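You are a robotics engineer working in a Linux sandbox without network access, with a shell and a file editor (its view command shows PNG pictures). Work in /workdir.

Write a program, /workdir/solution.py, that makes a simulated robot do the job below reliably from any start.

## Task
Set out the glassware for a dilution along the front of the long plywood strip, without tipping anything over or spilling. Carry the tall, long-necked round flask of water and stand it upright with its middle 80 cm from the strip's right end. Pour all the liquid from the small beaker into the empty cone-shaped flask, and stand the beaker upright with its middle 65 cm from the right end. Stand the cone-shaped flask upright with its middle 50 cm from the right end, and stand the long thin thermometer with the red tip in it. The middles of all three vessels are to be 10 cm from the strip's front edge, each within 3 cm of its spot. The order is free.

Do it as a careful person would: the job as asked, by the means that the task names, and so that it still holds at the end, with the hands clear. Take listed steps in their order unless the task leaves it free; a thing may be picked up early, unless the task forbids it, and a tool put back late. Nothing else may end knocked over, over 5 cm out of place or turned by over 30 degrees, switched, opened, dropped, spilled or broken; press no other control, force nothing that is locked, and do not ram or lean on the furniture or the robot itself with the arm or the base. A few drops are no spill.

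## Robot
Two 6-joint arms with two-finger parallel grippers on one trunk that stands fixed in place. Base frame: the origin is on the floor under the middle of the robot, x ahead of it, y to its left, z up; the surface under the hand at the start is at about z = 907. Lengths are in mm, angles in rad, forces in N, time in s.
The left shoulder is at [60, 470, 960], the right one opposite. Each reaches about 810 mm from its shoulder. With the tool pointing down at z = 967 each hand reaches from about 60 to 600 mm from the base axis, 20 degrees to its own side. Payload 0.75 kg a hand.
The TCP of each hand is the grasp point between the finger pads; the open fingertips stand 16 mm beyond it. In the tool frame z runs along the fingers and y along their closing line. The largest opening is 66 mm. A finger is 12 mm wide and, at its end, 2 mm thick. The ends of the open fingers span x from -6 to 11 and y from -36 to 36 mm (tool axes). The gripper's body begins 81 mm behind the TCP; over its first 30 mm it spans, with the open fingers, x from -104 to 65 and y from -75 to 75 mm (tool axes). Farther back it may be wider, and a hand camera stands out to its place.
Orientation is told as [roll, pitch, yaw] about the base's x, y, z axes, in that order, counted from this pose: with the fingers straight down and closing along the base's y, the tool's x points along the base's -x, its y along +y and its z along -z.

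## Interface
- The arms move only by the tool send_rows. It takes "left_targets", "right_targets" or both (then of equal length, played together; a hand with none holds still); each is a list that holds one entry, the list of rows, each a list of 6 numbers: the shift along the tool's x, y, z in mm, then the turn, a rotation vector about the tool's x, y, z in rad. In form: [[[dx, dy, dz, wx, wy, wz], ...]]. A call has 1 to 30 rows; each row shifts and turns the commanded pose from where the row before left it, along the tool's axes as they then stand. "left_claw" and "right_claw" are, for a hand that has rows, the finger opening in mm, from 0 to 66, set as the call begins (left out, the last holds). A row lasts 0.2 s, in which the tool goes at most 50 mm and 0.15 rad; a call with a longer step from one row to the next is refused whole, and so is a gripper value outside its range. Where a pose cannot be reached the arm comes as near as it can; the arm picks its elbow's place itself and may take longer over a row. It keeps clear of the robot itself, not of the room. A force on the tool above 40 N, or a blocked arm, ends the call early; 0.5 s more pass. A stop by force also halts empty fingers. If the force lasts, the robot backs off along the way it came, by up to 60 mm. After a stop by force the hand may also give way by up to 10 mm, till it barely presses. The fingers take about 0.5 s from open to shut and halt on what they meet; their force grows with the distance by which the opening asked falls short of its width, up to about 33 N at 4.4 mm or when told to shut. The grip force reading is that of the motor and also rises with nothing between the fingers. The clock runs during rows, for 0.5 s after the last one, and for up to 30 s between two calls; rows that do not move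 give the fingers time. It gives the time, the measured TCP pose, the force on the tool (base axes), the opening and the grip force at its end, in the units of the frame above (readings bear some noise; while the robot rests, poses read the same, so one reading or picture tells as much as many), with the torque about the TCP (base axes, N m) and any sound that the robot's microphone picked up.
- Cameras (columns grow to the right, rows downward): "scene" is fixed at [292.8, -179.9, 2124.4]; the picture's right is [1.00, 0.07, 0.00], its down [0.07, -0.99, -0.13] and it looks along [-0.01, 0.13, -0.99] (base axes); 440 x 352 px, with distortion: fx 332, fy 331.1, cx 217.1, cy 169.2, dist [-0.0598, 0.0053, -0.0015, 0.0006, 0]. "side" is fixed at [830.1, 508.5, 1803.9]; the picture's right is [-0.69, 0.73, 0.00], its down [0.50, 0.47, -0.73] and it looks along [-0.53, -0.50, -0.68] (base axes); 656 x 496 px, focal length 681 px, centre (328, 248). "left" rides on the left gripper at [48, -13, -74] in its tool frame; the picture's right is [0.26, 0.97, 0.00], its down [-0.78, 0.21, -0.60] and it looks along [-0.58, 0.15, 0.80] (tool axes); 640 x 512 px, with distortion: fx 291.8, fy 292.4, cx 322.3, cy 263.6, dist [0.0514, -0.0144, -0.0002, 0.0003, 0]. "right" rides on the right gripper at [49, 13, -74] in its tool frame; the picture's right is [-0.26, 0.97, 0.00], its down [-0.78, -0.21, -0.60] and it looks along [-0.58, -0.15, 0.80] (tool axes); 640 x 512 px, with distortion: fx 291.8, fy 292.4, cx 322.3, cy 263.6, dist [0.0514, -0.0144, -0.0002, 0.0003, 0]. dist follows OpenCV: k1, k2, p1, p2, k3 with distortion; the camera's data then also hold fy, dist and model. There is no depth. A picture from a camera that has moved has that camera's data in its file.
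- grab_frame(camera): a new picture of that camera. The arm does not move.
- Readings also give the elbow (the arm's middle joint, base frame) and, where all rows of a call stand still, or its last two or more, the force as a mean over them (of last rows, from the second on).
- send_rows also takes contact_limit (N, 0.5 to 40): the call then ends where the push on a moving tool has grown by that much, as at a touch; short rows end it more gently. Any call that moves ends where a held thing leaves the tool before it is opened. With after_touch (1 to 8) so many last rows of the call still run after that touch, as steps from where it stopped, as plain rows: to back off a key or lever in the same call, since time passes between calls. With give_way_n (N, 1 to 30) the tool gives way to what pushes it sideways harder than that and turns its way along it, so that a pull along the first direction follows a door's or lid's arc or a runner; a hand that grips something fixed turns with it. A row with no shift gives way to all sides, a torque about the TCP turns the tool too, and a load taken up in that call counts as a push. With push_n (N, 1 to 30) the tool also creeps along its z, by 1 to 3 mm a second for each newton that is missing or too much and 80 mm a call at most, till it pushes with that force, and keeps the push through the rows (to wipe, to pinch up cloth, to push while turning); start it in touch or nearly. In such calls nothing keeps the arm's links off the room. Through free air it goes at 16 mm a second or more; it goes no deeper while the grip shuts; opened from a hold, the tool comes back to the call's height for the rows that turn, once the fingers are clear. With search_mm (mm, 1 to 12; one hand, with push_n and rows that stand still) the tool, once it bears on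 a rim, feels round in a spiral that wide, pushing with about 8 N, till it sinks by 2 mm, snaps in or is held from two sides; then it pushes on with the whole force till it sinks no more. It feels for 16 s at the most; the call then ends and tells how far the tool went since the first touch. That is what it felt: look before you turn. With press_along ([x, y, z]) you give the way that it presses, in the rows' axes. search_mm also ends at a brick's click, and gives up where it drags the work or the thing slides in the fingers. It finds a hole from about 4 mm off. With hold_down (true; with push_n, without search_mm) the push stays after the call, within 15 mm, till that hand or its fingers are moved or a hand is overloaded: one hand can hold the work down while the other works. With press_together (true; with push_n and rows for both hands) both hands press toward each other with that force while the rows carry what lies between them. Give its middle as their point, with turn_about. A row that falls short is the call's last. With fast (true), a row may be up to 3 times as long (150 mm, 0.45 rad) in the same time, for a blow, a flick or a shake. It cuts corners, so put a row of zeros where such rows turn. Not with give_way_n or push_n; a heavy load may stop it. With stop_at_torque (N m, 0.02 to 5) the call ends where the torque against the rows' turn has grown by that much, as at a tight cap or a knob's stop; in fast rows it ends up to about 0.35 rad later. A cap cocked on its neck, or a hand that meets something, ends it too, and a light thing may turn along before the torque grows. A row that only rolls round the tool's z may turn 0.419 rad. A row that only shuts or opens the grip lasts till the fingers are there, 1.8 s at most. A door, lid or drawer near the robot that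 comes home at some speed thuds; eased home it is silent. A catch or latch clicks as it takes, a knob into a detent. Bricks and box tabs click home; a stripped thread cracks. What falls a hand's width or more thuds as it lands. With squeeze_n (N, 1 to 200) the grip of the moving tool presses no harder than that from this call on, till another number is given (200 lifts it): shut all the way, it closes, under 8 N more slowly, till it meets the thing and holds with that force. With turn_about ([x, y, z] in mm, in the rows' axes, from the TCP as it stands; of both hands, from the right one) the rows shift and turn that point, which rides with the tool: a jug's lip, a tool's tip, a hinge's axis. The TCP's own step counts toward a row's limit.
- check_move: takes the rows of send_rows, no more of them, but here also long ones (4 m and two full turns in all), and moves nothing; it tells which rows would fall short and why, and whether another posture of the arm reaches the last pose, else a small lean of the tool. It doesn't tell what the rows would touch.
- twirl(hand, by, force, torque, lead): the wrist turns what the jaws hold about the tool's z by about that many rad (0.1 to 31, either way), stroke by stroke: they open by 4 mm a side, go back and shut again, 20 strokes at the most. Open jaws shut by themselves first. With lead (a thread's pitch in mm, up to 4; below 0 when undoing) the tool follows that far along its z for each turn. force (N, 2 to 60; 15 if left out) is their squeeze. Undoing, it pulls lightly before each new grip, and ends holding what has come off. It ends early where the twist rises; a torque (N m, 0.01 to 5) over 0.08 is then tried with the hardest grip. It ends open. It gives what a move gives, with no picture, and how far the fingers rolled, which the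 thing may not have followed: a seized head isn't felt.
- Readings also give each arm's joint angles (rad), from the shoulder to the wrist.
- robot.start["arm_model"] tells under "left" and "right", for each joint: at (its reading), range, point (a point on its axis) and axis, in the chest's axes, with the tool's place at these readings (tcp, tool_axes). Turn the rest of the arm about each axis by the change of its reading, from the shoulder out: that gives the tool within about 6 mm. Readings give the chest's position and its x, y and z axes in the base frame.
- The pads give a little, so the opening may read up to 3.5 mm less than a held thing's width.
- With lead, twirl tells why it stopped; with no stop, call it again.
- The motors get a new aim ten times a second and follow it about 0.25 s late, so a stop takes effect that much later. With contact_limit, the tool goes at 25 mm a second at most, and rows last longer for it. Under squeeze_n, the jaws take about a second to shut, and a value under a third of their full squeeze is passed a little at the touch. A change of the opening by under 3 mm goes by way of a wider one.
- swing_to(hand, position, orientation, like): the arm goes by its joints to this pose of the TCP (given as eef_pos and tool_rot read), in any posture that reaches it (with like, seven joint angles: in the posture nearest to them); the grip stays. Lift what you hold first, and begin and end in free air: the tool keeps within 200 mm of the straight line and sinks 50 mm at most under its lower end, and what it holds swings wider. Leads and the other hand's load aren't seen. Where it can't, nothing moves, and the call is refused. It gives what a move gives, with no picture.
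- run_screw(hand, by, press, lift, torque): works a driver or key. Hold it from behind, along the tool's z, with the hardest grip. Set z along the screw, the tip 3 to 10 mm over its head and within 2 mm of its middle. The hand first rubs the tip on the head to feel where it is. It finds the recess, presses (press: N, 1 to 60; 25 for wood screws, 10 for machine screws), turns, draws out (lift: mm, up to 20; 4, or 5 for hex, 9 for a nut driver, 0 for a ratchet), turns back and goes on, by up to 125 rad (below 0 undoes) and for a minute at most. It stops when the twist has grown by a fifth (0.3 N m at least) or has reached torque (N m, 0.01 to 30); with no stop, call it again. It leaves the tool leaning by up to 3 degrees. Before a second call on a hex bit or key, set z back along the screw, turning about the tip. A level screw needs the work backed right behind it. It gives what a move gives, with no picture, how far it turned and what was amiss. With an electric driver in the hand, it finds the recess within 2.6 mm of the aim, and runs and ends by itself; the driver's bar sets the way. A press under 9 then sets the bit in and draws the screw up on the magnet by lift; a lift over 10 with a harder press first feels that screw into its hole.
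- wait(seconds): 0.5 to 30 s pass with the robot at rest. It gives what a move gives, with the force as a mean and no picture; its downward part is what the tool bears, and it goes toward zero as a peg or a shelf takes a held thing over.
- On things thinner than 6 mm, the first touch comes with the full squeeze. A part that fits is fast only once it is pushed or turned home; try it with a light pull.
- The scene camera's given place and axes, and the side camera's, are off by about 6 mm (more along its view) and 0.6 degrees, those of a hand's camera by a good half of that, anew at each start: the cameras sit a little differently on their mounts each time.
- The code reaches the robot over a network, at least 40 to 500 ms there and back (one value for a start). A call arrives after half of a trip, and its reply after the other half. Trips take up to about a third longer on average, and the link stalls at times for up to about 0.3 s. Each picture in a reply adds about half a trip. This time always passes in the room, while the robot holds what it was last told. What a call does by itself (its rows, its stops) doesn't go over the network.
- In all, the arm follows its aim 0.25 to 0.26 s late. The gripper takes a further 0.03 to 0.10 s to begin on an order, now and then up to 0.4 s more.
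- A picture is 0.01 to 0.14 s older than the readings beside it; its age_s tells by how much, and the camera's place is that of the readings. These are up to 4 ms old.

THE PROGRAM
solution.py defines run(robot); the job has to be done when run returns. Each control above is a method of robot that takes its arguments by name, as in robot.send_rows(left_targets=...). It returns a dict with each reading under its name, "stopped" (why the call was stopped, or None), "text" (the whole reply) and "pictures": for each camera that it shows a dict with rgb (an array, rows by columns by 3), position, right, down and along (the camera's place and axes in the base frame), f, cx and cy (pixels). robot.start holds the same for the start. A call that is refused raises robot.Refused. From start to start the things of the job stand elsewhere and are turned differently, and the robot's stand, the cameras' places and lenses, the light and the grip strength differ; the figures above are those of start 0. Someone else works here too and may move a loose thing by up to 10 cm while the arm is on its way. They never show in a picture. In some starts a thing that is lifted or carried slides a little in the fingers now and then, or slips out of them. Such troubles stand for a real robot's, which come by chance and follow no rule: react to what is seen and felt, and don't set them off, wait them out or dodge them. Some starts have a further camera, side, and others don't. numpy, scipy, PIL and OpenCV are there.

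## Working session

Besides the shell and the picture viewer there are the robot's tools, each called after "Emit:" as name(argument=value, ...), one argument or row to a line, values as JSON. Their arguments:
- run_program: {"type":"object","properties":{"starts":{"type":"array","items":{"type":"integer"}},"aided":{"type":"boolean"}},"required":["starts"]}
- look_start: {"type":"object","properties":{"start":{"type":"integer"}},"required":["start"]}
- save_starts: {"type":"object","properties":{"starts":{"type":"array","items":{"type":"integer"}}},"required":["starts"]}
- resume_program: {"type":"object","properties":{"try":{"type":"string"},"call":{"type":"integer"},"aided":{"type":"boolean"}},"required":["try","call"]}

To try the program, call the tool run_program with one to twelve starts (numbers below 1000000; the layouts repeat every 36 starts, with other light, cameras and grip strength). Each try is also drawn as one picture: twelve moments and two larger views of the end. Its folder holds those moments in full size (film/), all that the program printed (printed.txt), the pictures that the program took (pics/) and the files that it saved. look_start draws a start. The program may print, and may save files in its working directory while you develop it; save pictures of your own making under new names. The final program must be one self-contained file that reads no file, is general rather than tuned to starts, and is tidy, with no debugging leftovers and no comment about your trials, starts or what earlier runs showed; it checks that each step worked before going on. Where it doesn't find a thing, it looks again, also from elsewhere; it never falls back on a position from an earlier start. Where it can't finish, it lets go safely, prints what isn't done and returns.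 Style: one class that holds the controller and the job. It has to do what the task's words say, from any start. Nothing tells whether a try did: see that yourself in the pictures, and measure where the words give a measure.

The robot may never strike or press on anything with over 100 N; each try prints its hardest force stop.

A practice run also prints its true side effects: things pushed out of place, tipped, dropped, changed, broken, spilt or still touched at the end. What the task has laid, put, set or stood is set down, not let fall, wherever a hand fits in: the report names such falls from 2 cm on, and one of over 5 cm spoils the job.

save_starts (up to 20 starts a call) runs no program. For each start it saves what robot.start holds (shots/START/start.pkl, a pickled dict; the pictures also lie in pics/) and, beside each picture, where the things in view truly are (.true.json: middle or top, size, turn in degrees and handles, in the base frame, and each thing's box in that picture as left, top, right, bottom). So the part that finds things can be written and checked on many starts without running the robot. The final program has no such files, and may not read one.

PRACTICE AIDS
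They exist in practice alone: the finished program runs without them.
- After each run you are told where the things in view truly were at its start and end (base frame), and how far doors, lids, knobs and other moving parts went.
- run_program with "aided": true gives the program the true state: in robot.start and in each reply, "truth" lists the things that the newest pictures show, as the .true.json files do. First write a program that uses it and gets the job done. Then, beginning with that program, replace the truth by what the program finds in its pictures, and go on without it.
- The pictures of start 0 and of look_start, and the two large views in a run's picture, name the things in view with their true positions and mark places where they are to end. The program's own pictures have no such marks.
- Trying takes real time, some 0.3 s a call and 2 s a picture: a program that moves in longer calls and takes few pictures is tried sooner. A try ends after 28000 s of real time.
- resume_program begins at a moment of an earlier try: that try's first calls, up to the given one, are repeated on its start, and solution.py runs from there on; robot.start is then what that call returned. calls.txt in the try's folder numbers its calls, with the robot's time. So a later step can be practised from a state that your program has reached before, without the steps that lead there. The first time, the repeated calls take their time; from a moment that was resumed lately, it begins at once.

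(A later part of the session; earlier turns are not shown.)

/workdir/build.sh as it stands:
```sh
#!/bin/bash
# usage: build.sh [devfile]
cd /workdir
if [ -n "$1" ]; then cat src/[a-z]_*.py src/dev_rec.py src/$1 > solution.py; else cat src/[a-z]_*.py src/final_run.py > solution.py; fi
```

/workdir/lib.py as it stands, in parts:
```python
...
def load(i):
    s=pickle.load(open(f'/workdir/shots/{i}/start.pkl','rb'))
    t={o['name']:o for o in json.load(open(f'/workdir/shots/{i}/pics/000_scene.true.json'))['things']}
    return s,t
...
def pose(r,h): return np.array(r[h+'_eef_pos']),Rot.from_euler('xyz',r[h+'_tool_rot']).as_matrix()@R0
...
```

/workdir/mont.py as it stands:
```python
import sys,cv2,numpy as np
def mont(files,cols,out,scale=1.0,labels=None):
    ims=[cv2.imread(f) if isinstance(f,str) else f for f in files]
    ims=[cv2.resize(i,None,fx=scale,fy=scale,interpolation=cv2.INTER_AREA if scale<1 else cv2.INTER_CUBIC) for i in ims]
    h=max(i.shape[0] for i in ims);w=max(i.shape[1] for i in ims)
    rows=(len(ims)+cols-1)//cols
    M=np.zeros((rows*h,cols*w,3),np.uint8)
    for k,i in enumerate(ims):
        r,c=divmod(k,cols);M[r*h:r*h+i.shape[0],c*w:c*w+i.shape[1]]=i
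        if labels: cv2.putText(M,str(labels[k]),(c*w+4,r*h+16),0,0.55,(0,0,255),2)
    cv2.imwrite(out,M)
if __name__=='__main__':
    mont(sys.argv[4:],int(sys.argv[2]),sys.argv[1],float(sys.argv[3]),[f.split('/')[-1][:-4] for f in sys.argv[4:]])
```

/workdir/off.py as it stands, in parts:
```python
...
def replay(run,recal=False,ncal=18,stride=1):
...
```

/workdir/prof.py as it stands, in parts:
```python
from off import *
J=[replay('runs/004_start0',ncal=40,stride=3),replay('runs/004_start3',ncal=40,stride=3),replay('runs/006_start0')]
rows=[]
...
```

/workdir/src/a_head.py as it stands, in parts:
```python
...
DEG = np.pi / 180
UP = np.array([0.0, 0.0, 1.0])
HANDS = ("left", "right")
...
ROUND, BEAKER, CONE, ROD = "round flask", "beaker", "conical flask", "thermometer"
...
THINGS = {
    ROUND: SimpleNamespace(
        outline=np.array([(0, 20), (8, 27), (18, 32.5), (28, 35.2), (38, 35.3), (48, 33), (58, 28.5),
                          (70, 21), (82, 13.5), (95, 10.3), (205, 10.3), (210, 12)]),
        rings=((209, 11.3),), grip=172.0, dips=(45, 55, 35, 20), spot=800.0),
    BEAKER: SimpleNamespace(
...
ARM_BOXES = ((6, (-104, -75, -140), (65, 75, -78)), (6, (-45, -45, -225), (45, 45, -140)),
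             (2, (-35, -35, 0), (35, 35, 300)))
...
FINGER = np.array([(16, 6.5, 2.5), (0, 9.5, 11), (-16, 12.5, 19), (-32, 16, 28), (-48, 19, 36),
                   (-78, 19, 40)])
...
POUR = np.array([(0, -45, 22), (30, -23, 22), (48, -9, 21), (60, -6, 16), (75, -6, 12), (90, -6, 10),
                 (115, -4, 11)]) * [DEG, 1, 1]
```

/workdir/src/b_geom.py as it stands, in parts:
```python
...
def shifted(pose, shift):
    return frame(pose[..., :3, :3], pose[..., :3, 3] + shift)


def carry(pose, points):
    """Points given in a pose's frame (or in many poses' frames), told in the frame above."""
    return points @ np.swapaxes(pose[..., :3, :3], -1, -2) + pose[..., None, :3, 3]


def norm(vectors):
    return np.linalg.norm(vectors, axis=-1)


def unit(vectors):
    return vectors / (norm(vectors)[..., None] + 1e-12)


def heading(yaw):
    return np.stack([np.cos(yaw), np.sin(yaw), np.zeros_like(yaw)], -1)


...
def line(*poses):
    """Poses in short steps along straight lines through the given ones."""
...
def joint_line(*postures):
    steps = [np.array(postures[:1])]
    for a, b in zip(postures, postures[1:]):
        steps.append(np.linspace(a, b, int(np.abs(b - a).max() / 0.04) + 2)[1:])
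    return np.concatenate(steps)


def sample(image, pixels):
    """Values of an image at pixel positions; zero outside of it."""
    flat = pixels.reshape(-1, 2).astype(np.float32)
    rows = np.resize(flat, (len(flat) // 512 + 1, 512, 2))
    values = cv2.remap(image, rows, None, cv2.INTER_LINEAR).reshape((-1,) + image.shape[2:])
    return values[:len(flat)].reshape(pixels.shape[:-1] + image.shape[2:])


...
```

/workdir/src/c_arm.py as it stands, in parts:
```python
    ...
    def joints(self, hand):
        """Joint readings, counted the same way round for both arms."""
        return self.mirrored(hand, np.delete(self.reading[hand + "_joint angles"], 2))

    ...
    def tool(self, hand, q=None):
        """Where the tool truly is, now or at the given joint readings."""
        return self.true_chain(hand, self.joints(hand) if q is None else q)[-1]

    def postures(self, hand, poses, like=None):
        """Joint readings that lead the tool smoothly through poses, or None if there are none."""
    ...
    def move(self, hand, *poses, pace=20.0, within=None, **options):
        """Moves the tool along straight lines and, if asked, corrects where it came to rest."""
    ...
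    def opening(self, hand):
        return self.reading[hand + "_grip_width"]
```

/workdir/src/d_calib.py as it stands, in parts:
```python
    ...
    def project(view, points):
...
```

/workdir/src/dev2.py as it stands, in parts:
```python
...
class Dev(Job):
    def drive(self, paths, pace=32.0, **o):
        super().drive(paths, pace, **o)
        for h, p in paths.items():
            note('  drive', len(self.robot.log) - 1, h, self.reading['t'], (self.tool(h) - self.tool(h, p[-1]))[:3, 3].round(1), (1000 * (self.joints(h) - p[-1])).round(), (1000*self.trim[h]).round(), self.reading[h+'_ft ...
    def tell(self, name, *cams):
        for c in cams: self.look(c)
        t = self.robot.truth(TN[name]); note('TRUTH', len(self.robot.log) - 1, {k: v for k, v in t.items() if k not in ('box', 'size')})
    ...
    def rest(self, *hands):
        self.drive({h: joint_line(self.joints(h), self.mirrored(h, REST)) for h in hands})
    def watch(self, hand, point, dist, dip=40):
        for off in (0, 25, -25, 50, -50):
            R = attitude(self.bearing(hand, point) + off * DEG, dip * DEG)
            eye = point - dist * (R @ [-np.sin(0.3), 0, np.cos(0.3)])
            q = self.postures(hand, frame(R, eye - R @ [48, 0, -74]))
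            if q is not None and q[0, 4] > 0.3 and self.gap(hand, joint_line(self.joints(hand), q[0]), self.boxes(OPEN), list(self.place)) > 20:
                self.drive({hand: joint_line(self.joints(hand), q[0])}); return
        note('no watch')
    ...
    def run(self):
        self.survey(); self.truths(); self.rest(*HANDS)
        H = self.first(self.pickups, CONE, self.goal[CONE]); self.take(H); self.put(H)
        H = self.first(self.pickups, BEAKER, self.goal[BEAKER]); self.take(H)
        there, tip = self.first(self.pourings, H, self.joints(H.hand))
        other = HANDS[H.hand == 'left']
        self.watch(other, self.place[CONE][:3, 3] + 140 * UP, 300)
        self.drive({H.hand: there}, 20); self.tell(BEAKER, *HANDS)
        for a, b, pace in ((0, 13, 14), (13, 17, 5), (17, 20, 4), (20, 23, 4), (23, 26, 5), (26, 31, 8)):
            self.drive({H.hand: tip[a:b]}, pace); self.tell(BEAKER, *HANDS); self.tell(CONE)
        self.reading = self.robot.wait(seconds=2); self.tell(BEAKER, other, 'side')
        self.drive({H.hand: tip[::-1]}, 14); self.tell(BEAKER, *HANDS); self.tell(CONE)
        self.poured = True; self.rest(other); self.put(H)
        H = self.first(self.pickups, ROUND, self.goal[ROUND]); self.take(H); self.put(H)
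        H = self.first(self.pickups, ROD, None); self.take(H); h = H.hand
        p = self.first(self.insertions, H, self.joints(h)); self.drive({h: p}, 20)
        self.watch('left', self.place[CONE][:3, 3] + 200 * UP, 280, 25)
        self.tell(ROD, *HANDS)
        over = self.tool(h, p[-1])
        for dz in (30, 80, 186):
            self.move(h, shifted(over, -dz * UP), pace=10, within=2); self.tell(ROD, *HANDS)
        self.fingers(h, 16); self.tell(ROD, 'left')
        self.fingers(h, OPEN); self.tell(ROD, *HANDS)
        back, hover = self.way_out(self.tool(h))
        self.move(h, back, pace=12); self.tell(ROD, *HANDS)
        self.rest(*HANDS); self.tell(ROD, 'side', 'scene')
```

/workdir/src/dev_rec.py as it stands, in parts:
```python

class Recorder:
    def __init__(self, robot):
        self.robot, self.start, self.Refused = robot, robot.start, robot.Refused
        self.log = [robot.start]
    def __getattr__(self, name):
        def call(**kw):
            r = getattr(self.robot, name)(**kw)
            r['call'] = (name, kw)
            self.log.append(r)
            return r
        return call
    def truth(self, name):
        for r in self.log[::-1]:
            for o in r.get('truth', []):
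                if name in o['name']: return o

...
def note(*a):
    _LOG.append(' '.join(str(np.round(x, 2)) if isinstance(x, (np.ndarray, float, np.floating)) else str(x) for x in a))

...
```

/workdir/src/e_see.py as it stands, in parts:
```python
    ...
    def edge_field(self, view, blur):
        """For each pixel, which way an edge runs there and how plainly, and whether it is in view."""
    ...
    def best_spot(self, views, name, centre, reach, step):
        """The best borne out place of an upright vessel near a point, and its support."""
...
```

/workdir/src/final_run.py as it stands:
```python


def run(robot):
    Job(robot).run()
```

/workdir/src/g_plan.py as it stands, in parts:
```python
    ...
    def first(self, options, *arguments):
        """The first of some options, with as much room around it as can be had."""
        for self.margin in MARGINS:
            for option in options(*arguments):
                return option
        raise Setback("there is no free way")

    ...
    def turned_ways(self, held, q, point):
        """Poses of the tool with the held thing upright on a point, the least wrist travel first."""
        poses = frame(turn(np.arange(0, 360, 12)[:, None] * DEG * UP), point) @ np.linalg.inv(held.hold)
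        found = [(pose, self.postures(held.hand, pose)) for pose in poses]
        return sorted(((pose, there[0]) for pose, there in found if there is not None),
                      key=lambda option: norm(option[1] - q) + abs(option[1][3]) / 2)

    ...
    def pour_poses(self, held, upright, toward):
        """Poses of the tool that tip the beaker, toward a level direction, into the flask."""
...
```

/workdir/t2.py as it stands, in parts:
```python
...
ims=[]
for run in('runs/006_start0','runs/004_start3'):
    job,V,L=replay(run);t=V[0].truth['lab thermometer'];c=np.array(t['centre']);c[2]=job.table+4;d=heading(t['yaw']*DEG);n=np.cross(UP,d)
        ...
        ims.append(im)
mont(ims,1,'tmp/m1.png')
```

View /workdir/tmp/m2.png

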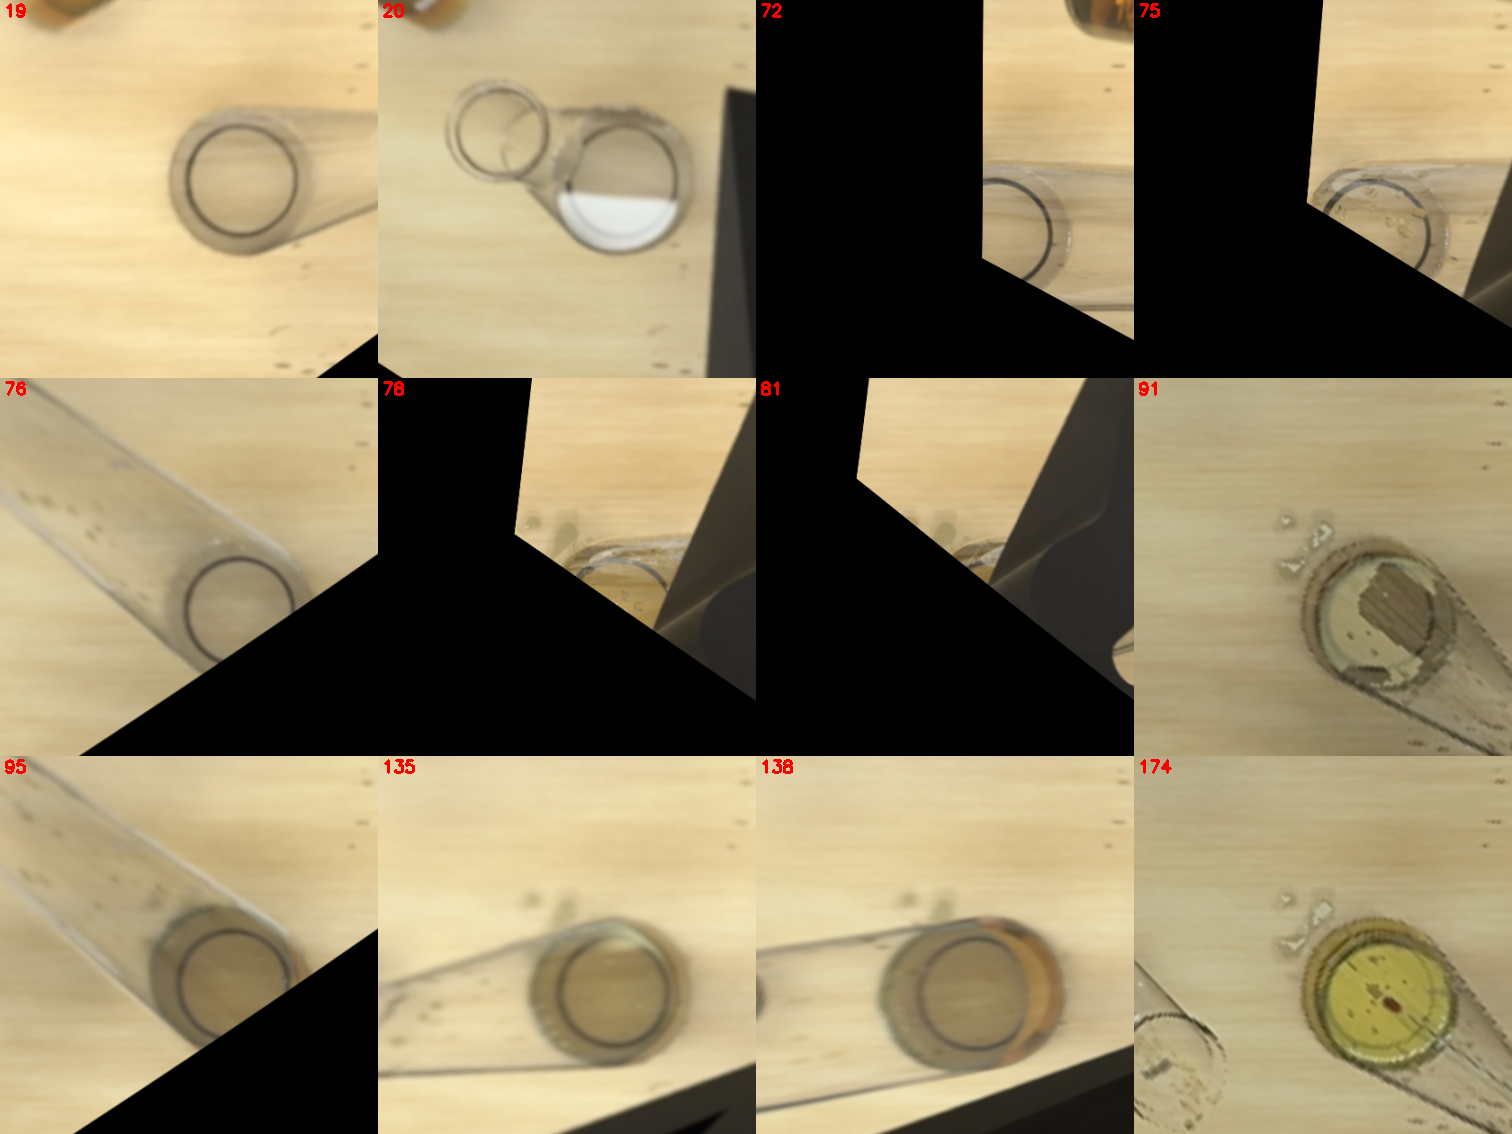

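```bash
cd /workdir && python3 - <<'E'
s=open('src/dev_rec.py').read()
s=s.replace('''        self.log = [robot.start]
''','''        self.prefix = []
        if RESUME:
            import pickle
            self.prefix = pickle.load(open('/workdir/runs/%s/log.pkl' % RESUME[0], 'rb'))[:RESUME[1] + 1]
            for r in self.prefix:
                for p in r.get('pictures', {}).values(): p['rgb'] = cv2.imdecode(p.pop('png'), 1)
            self.start = self.prefix[0]
        self.log = [self.start]
''').replace("r = getattr(self.robot, name)(**kw)","r = self.prefix[len(self.log)] if len(self.log) < len(self.prefix) else getattr(self.robot, name)(**kw)\n            if 'call' in r and r['call'] != (name, kw): note('DIVERGED', len(self.log), name, r['call'][0])").replace("class Recorder:","RESUME = None\nclass Recorder:")
open('src/dev_rec.py','w').write(s)
s=open('src/dev2.py').read()
i=s.index("        there, tip = self.first(self.pourings")
s=s[:i]+'''        h = H.hand; best = None
        for upright, _ in self.turned_ways(H, self.joints(h), self.place[CONE][:3, 3] + 95 * UP):
            toward = heading(np.arctan2(*upright[1::-1, 2]) + SIDE_ * DEG)
            tip = self.postures(h, self.pour_poses(H, upright, toward))
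            if tip is not None and tip[:, 4].min() > .35:
                c = norm(np.diff(tip, axis=0)).sum() + norm(tip[0] - self.joints(h)) / 2
                if best is None or c < best[0]: best = c, tip, toward
        _, tip, toward = best; note('toward', toward, tip[0], tip[-1])
        self.watch('right', self.place[CONE][:3, 3] + 90 * UP, 330)
        self.move(h, shifted(self.tool(h), 150 * UP))
        q = self.postures(h, shifted(self.tool(h, tip[0]), 70 * UP))[0]
        self.drive({h: joint_line(self.joints(h), q)}); self.move(h, self.tool(h, tip[0]))
        self.drive({h: tip[:13]}, 14); self.drive({h: tip[13:14]}, 5); self.tell(BEAKER, 'right')
        self.drive({h: tip[14:]}, PACE); self.tell(BEAKER, 'right')
        self.drive({h: tip[::-1]}, 20)
        self.move(h, shifted(self.tool(h), 120 * UP)); self.rest(h)
        self.tell(CONE, 'side', 'right')
RESUME = ('007_start0', 66)
SIDE_, PACE = 60, 5
'''
open('src/dev3.py','w').write(s)
E
./build.sh dev3.py; sed -n '60,70p' runs/007_start0/calls.txt | cut -c1-150
```

```text
60 107.4 s send_rows
61 107.8 s grab_frame
62 110.7 s send_rows
63 111.1 s grab_frame
64 113.2 s send_rows
65 114.9 s send_rows
66 115.3 s grab_frame
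67 119.2 s send_rows
68 121.9 s send_rows
69 122.2 s grab_frame
70 122.8 s grab_frame
```

Emit:
resume_program(
  try="007_start0",
  call=66,
  aided=true,
)

```text
start 0: the program ran to its end; ended at 173 s after 17 calls; force stops 0; side effects: beaker tipped; beaker is still touched; picture: runs/008_start0/film.png
truly, at the start (base frame, mm): small beaker middle [478.0, 29.0, 944.0], turned -59.0 degrees; conical flask middle [371.0, -74.0, 979.0], turned 88.0 degrees; plywood front strip top [371.0, 65.0, 907.0], turned -90.0 degrees; measuring flask middle [354.0, 334.0, 1012.0], turned -52.0 degrees; lab thermometer middle [395.0, -349.0, 912.0], turned 87.0 degrees; white data connector middle [514.0, -468.0, 910.0], turned -85.0 degrees; paper label middle [651.0, 455.0, 921.0], turned -90.0 degrees
truly, at the end (base frame, mm): small beaker middle [314.0, 467.0, 1231.0], turned 0.0 degrees; conical flask middle [341.0, -73.0, 979.0], turned 88.0 degrees; plywood front strip top [371.0, 65.0, 907.0], turned -90.0 degrees; measuring flask middle [354.0, 334.0, 1012.0], turned -52.0 degrees; lab thermometer middle [395.0, -349.0, 912.0], turned 87.0 degrees; white data connector middle [514.0, -468.0, 910.0], turned -85.0 degrees
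truly, parts that move: hotplate power switch turns from -12 (shut) to 12 (open) degrees: 12 at the start, 12 to 12 on the way, 12 at the end; stir knob turns from 0 (shut) to 270 (open) degrees: 0 at the start, 0 to 0 on the way, 0 at the end; heat knob turns from 0 (shut) to 270 (open) degrees: 0 at the start, 0 to 0 on the way, 0 at the end
```

```bash
cd /workdir; cat > t6.py <<'E'
from off import *
ims=[];lab=[]
X,Y=np.meshgrid(np.arange(450,230,-.5),np.arange(40,-180,-.5),indexing='ij');P=np.dstack([X,Y,X*0+907])
for run in sys.argv[1:]:
  job,V,L=replay('runs/'+run)
  for v in V[-4:-2]:
    im,f=upright(job,v,np.array([341,-73,1020.]),440,440,0.6);ims.append(im);lab.append(run+' '+str(v.call))
  for v in V[-2:]:
    ims.append(sample(v.rgb,job.project(v,P))[...,::-1].copy());lab.append(str(v.call))
mont(ims,4,'tmp/m2.png',0.8,lab)
E
python3 t6.py 008_start0; grep -c DIVERGED runs/008_start0/notes.txt; tail -n 16 runs/008_start0/notes.txt | cut -c1-170
```

```text
0
  drive 65 left 114.9 [ 0.2 -1.5 -1.3] [-2.  6. -5.  3. -0.  6.] [-1.  9. -6. 19. -1. -9.] [15.2, -11.6, -4.8] 49.1
TRUTH 66 {'name': 'small beaker', 'centre': [480.0, 28.0, 959.0], 'yaw': -59.0, 'tilt': 0, 'foot_top_z': [922.0, 996.0]}
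toward [1.   0.09 0.  ] [-1.31  0.29  1.54  0.68  0.45 -0.81] [-0.81  0.74  0.88 -1.44  1.42 -0.61]
  drive 67 right 122.8 [-0.4  1.1  0.1] [ 16.   1.   0. -24.  -4.  26.] [ 14.  -2.  -7. -21.  -0.  21.] [2.7, 7.2, 9.0] 65.9
  drive 68 left 125.8 [-3.1 -1.8 -2.4] [ -3.  -2.  13. -17.  -6.  13.] [-3.  7.  1.  9. -4. -1.] [-1.4, 0.3, -11.7] 49.3
  drive 69 left 128.6 [ 1.1  0.2 -1.9] [-0.  3.  0.  9.  3. -3.] [-3.  9.  1. 14. -3. -3.] [7.1, -23.2, 6.0] 49.2
  drive 70 left 130.8 [-0.1  1.5  9.7] [ -1. -15.  -3.   1.   7.   3.] [-4. -0. -0. 15.  1. -2.] [-0.6, -3.4, 6.7] 49.2
  drive 71 left 135.7 [1.3 0.4 4.1] [  4.  -6.   1. -10.  -4.  10.] [-1. -3.  0.  9. -1.  4.] [-12.2, 18.7, -8.9] 49.2
  drive 72 left 138.0 [-0.2 -0.4  0.7] [ -2.  -0.  -3.   6.  -0. -11.] [-2. -4. -1. 12. -1. -2.] [-13.7, 19.2, -9.0] 49.2
TRUTH 73 {'name': 'small beaker', 'centre': [288.0, -77.0, 1071.0], 'yaw': -61.0, 'tilt': 49, 'foot_top_z': [1017.0, 1124.0]}
  drive 76 left 154.6 [0.5 1.1 8. ] [  2.  -5. -15.  -0.   3.  -3.] [ -1.  -7. -11.  12.   0.  -4.] [-10.4, 10.8, -0.7] 48.7
TRUTH 77 {'name': 'small beaker', 'centre': [317.0, -73.0, 1111.0], 'yaw': -100.0, 'tilt': 114, 'foot_top_z': [1061.0, 1161.0]}
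  drive 79 left 163.4 [  0.3   0.7 -12. ] [-1. 15.  9. 12.  2. -9.] [ -2.   2.  -5.  19.   1. -10.] [4.1, -16.5, 1.6] 49.1
  drive 80 left 166.2 [-2.6 -1.5 -5.7] [-6.  6.  5.  4.  1.  3.] [-5.  6. -2. 21.  2. -8.] [-3.6, 15.6, -11.5] 49.1
  drive 81 left 171.7 [-1.1 -3.4  4.6] [  2.  -9.  -7. -21.  -6.   5.] [-4.  0. -6.  9. -2. -5.] [12.3, -1.9, 13.1] 49.1
TRUTH 83 {'name': 'conical flask', 'centre': [341.0, -73.0, 979.0], 'yaw': 88.0, 'tilt': 0, 'foot_top_z': [907.0, 1052.0]}
```

View /workdir/tmp/m2.png

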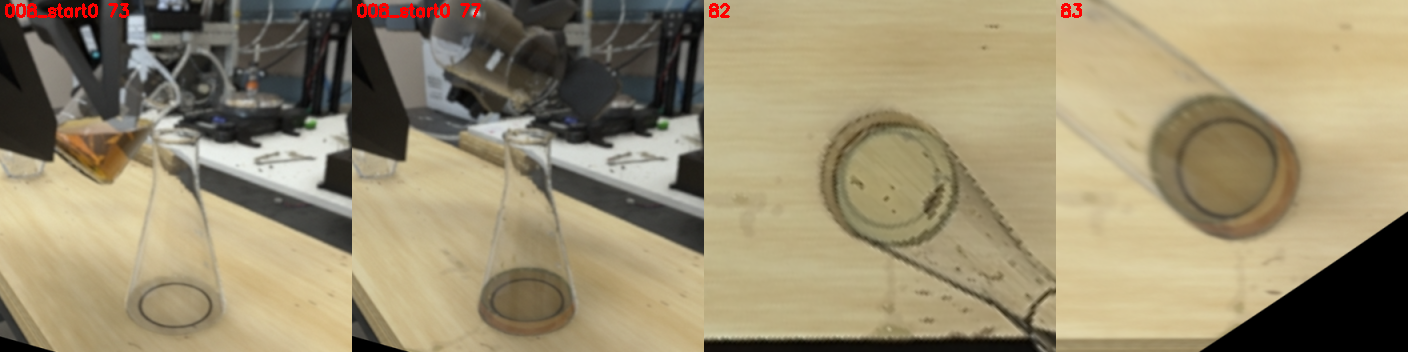

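```bash
cd /workdir && python3 - <<'E'
s=open('src/dev3.py').read()
s=s.replace("        h = H.hand; best = None\n","        h = H.hand; best = None; POUR[:] = np.array(NEW) * [DEG, 1, 1]\n")
s=s.replace("; self.rest(h)\n        self.tell(CONE","; self.move(h, shifted(self.tool(h), [-40, 150, 0]), pace=35)\n        self.tell(CONE")
s+="NEW = [(0, -45, 22), (30, -23, 24), (48, -4, 25), (60, 1, 19), (75, 1, 14), (90, 1, 10), (115, 2, 9)]\n"
open('src/dev3.py','w').write(s)
E
sed -i 's/^SIDE_, PACE = .*/SIDE_, PACE = -60, 6/' src/dev3.py; ./build.sh dev3.py
```

```text
(no output)
```

Emit:
resume_program(
  try="007_start0",
  call=66,
  aided=true,
)

```text
start 0: the program ran to its end; ended at 166 s after 16 calls; force stops 0; side effects: beaker is still touched; picture: runs/009_start0/film.png
truly, at the start (base frame, mm): small beaker middle [478.0, 29.0, 944.0], turned -59.0 degrees; conical flask middle [371.0, -74.0, 979.0], turned 88.0 degrees; plywood front strip top [371.0, 65.0, 907.0], turned -90.0 degrees; measuring flask middle [354.0, 334.0, 1012.0], turned -52.0 degrees; lab thermometer middle [395.0, -349.0, 912.0], turned 87.0 degrees; white data connector middle [514.0, -468.0, 910.0], turned -85.0 degrees; paper label middle [651.0, 455.0, 921.0], turned -90.0 degrees
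truly, at the end (base frame, mm): small beaker middle [359.0, 123.0, 1152.0], turned -78.0 degrees; conical flask middle [341.0, -73.0, 979.0], turned 88.0 degrees; plywood front strip top [371.0, 65.0, 907.0], turned -90.0 degrees; measuring flask middle [354.0, 334.0, 1012.0], turned -52.0 degrees; lab thermometer middle [395.0, -349.0, 912.0], turned 87.0 degrees; open vial middle [660.0, -15.0, 965.0], turned -90.0 degrees; open vial middle [687.0, -15.0, 965.0], turned -90.0 degrees; capillary fitting middle [698.0, 140.0, 924.0], turned 1.0 degrees; white wire connector middle [658.0, 77.0, 872.0], turned -60.0 degrees; washer middle [684.0, 4.0, 921.0], turned -92.0 degrees; white data connector middle [514.0, -468.0, 910.0], turned -85.0 degrees; small wrench middle [708.0, 109.0, 921.0], turned -19.0 degrees; stir knob middle [724.0, 268.0, 950.0], turned to 0.0 degrees (shut 0.0, open 270.0)
truly, parts that move: stir knob turns from 0 (shut) to 270 (open) degrees: 0 at the start, 0 to 0 on the way, 0 at the end
```

```bash
cd /workdir; python3 t6.py 009_start0;  tail -n 12 runs/009_start0/notes.txt | cut -c1-170
```

```text
  drive 68 left 126.3 [-2.8 -1.6  1. ] [ -3.  -4.   7. -13.  -4.  11.] [-3.  6. -2. 11. -3. -2.] [-1.9, 1.8, -10.0] 49.5
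  drive 69 left 128.2 [-0.7  0.4 -1.4] [-0. -1.  4. -0.  1.  7.] [-3.  6.  0. 11. -3.  2.] [17.0, -17.4, 5.3] 49.5
  drive 70 left 130.3 [-0.8  0.3 10.4] [  1. -13.  -6.  -5.   6.   8.] [-2. -3. -3.  8.  1.  6.] [2.5, -2.1, 6.8] 49.5
  drive 71 left 135.0 [0.7 1.1 1.2] [ 1. -4.  4.  6. -3. -7.] [-2. -5. -1. 11. -0.  2.] [-8.8, 22.6, -9.2] 49.5
  drive 72 left 137.1 [ 0.6  1.1 -0.7] [ 1. -2.  6.  4. -2. -7.] [-1. -6.  3. 14. -2. -2.] [-7.8, 22.9, -8.6] 49.5
TRUTH 73 {'name': 'small beaker', 'centre': [379.0, -40.0, 1073.0], 'yaw': -63.0, 'tilt': 50, 'foot_top_z': [1022.0, 1125.0]}
  drive 75 left 150.9 [0.5 1.5 3.4] [ 1. -7.  2.  1.  1. -2.] [ -1. -10.   4.  14.  -1.  -4.] [1.1, -0.4, 3.8] 49.1
TRUTH 76 {'name': 'small beaker', 'centre': [357.0, -59.0, 1103.0], 'yaw': -39.0, 'tilt': 115, 'foot_top_z': [1055.0, 1152.0]}
  drive 78 left 159.5 [ 1.2 -1.3  3.1] [-1.  1. -8.  2. -3.  5.] [ -1. -10.  -1.  15.  -3.  -1.] [0.4, -3.1, 5.4] 48.8
  drive 79 left 162.2 [-0.5 -0.6 -1.4] [ 1.  2.  2. -9.  0.  6.] [-0. -9.  1. 10. -3.  3.] [-16.2, 18.2, -13.2] 48.8
  drive 80 left 164.5 [ 1.3 -2.6 -1.7] [-1. 11. -6. -7.  1.  7.] [-1. -2. -3.  6. -2.  7.] [13.1, -11.5, 5.8] 48.8
TRUTH 82 {'name': 'conical flask', 'centre': [341.0, -73.0, 979.0], 'yaw': 88.0, 'tilt': 0, 'foot_top_z': [907.0, 1052.0]}
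```

View /workdir/tmp/m2.png

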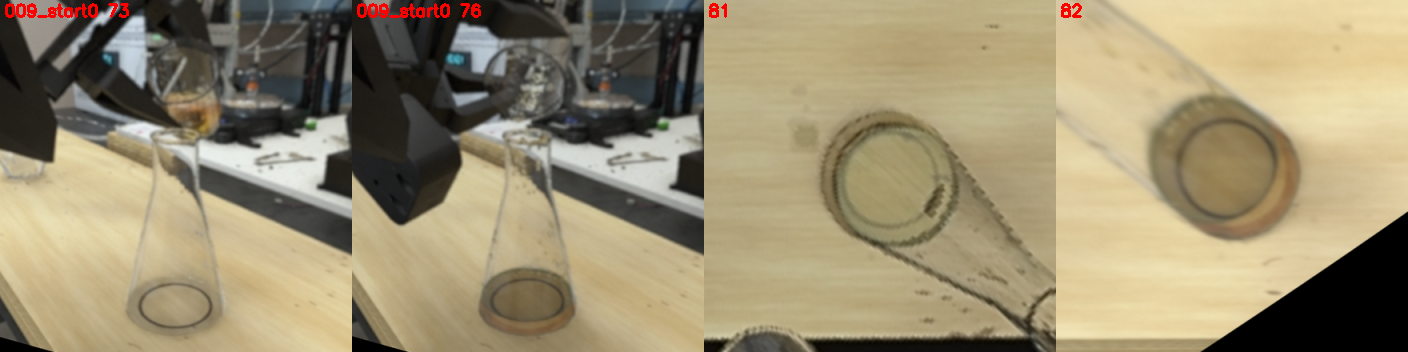

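```bash
cd /workdir
cat > t5.py <<'E'
from off import *
ims=[];lab=[]
for run,calls in (('007_start0',(70,79,88,163)),('008_start0',(73,77))):
  job,V,L=replay('runs/'+run)
  for v in V:
    if v.call in calls:
        h=HANDS[v.camera=='left'];T=job.tool(h,v.q[h])
        im,f=upright(job,v,T[:3,3]-50*T[:3,2],520,520,0.5);im=(255*(im/255.)**.55).astype(np.uint8)
        o=v.opening[h]/2
        for s in (1,-1):
            P=np.array([[(x*w,s*(o+y*t),z) for x,y in ((-1,0),(1,0),(1,1),(-1,1))] for z,w,t in FINGER]);px=f(carry(T,P.reshape(-1,3))).reshape(-1,4,2)
            cv2.polylines(im,[p.astype(np.int32) for p in px.transpose(1,0,2)],False,(0,255,0))
        _,lo,hi=ARM_BOXES[0];C=np.array(list(itertools.product(*zip(lo,hi))));px=f(carry(T,C)).astype(int)
        for a in range(8):
            for b in (1,2,4): cv2.line(im,px[a],px[a^b],(0,0,255))
        ims.append(im);lab.append(str(v.call))
mont(ims,3,'tmp/m2.png',1,lab)
E
python3 t5.py
```

```text
(no output)
```

View /workdir/tmp/m2.png

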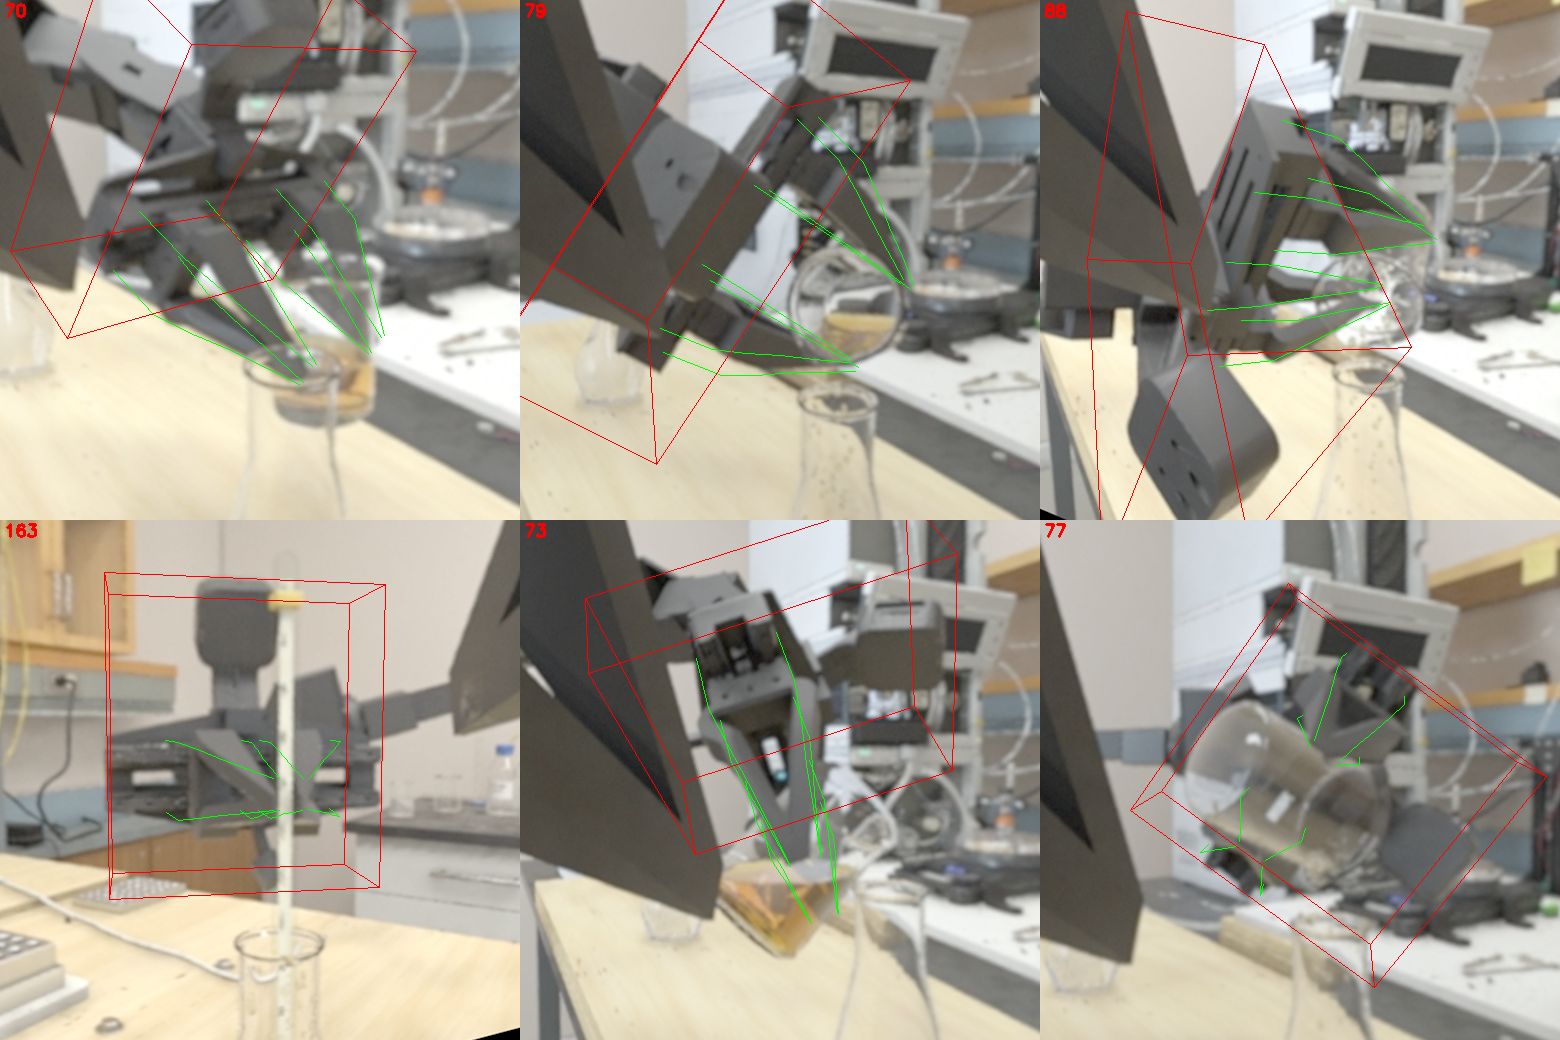

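```bash
cd /workdir && cat > t7.py <<'E'
from off import *
TN={ROUND:'measuring flask',BEAKER:'small beaker',CONE:'conical flask'}
sets={n:{'far':[],'near':[]} for n in TN}
for run in ('004_start0','004_start3','007_start0'):
    job,V,L=replay('runs/'+run)
    for n in TN:
        c=np.r_[V[0].truth[TN[n]]['centre'][:2],job.table]
        vs=[v for v in V if v.camera in HANDS and TN[n] in v.truth and norm(np.array(v.truth[TN[n]]['centre'])-V[0].truth[TN[n]]['centre'])<.5]
        if run=='007_start0': vs=[v for v in V if v.call in {CONE:(31,34,38),BEAKER:(58,61),ROUND:(110,112,116)}[n]]
        c2,s=job.best_spot(vs,n,c,6,2);print(run,n,len(vs),c2-c,s,job.table)
        sets[n]['near' if run=='007_start0' else 'far']+=[(job,v,c2) for v in vs]
ims=[]
for n in TN:
  R,Hh=np.meshgrid(np.arange(0,48,.25),np.arange(216,-6,-.25))
  o=THINGS[n].outline;sl=(np.interp(Hh+4,*o.T)-np.interp(Hh-4,*o.T))/8
  for key in ('far','near'):
    A=np.zeros((2,)+R.shape);W=A+1e-3
    for job,v,c in sets[n][key]:
        f=job.edge_field(v,.3);eye=v.pose[:3,3]-c;w=min(292/norm(eye),1)**2
        if w<.4 and key=='far': continue
        g=(R-sl*(Hh-eye[2]))/norm(eye[:2]);fa=np.arctan2(eye[1],eye[0]);ha=np.arccos(np.clip(g,-1,1))
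        for k,ang in [(0,fa+ha),(0,fa-ha)]+[(1,fa+a+0*R) for a in np.arange(12)*np.pi/6]:
            out=heading(ang);P=c+R[...,None]*out+Hh[...,None]*UP
            T=np.cross(UP,out) if k else unit(np.cross(out-sl[...,None]*UP,P-v.pose[:3,3]))
            px=job.project(v,P);x,y=np.moveaxis(unit(job.project(v,P+T)-px),-1,0);a,b,fr=np.moveaxis(sample(f,px),-1,0)
            ok=w*(1 if k else abs(g)<1);A[k]+=ok*(a*(y*y-x*x)-2*b*x*y);W[k]+=ok*fr
    for k in (0,1):
        im=cv2.cvtColor(np.clip(A[k]/W[k]*400,0,255).astype(np.uint8),cv2.COLOR_GRAY2BGR)
        for h in range(0,211,10): im[(216-h)*4,:6]=(255,255,0);cv2.putText(im,str(h),(8,(216-h)*4+3),0,.3,(255,255,0))
        for r in range(0,48,10): im[::8,r*4]=(255,100,0)
        for h,r in (THINGS[n].rings if k else [(h,np.interp(h,*o.T)-.5) for h in np.arange(0,o[-1,0],4)]): cv2.circle(im,(int(r*4),int((216-h)*4)),1,(0,0,255),-1)
        ims.append(im)
mont(ims,12,'tmp/m1.png',.85)
E
time python3 t7.py
```

```text
004_start0 round flask 78 [-2.32 -1.2   0.  ] 0.3977813801518418 903.9857237071144
004_start0 beaker 78 [-2.48  0.    0.  ] 0.383863821580319 903.9857237071144
004_start0 conical flask 78 [-2.  -0.8  0. ] 0.46083345611376886 903.9857237071144
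004_start3 round flask 78 [-1.2   1.68  0.  ] 0.40357969559077517 905.2187192209789
004_start3 beaker 78 [-1.52  2.8   0.  ] 0.41413238252510537 905.2187192209789
004_start3 conical flask 78 [-0.32  2.    0.  ] 0.5153171552580815 905.2187192209789
007_start0 round flask 3 [ 0.24 -1.12  0.  ] 0.378811699825985 907.0387744167116
007_start0 beaker 2 [-1.52 -2.08  0.  ] 0.3248182164820053 907.0387744167116
007_start0 conical flask 3 [-0.8  -0.32  0.  ] 0.49928328990503046 907.0387744167116
real	0m52.092s
user	0m47.245s
sys	0m5.316s
```

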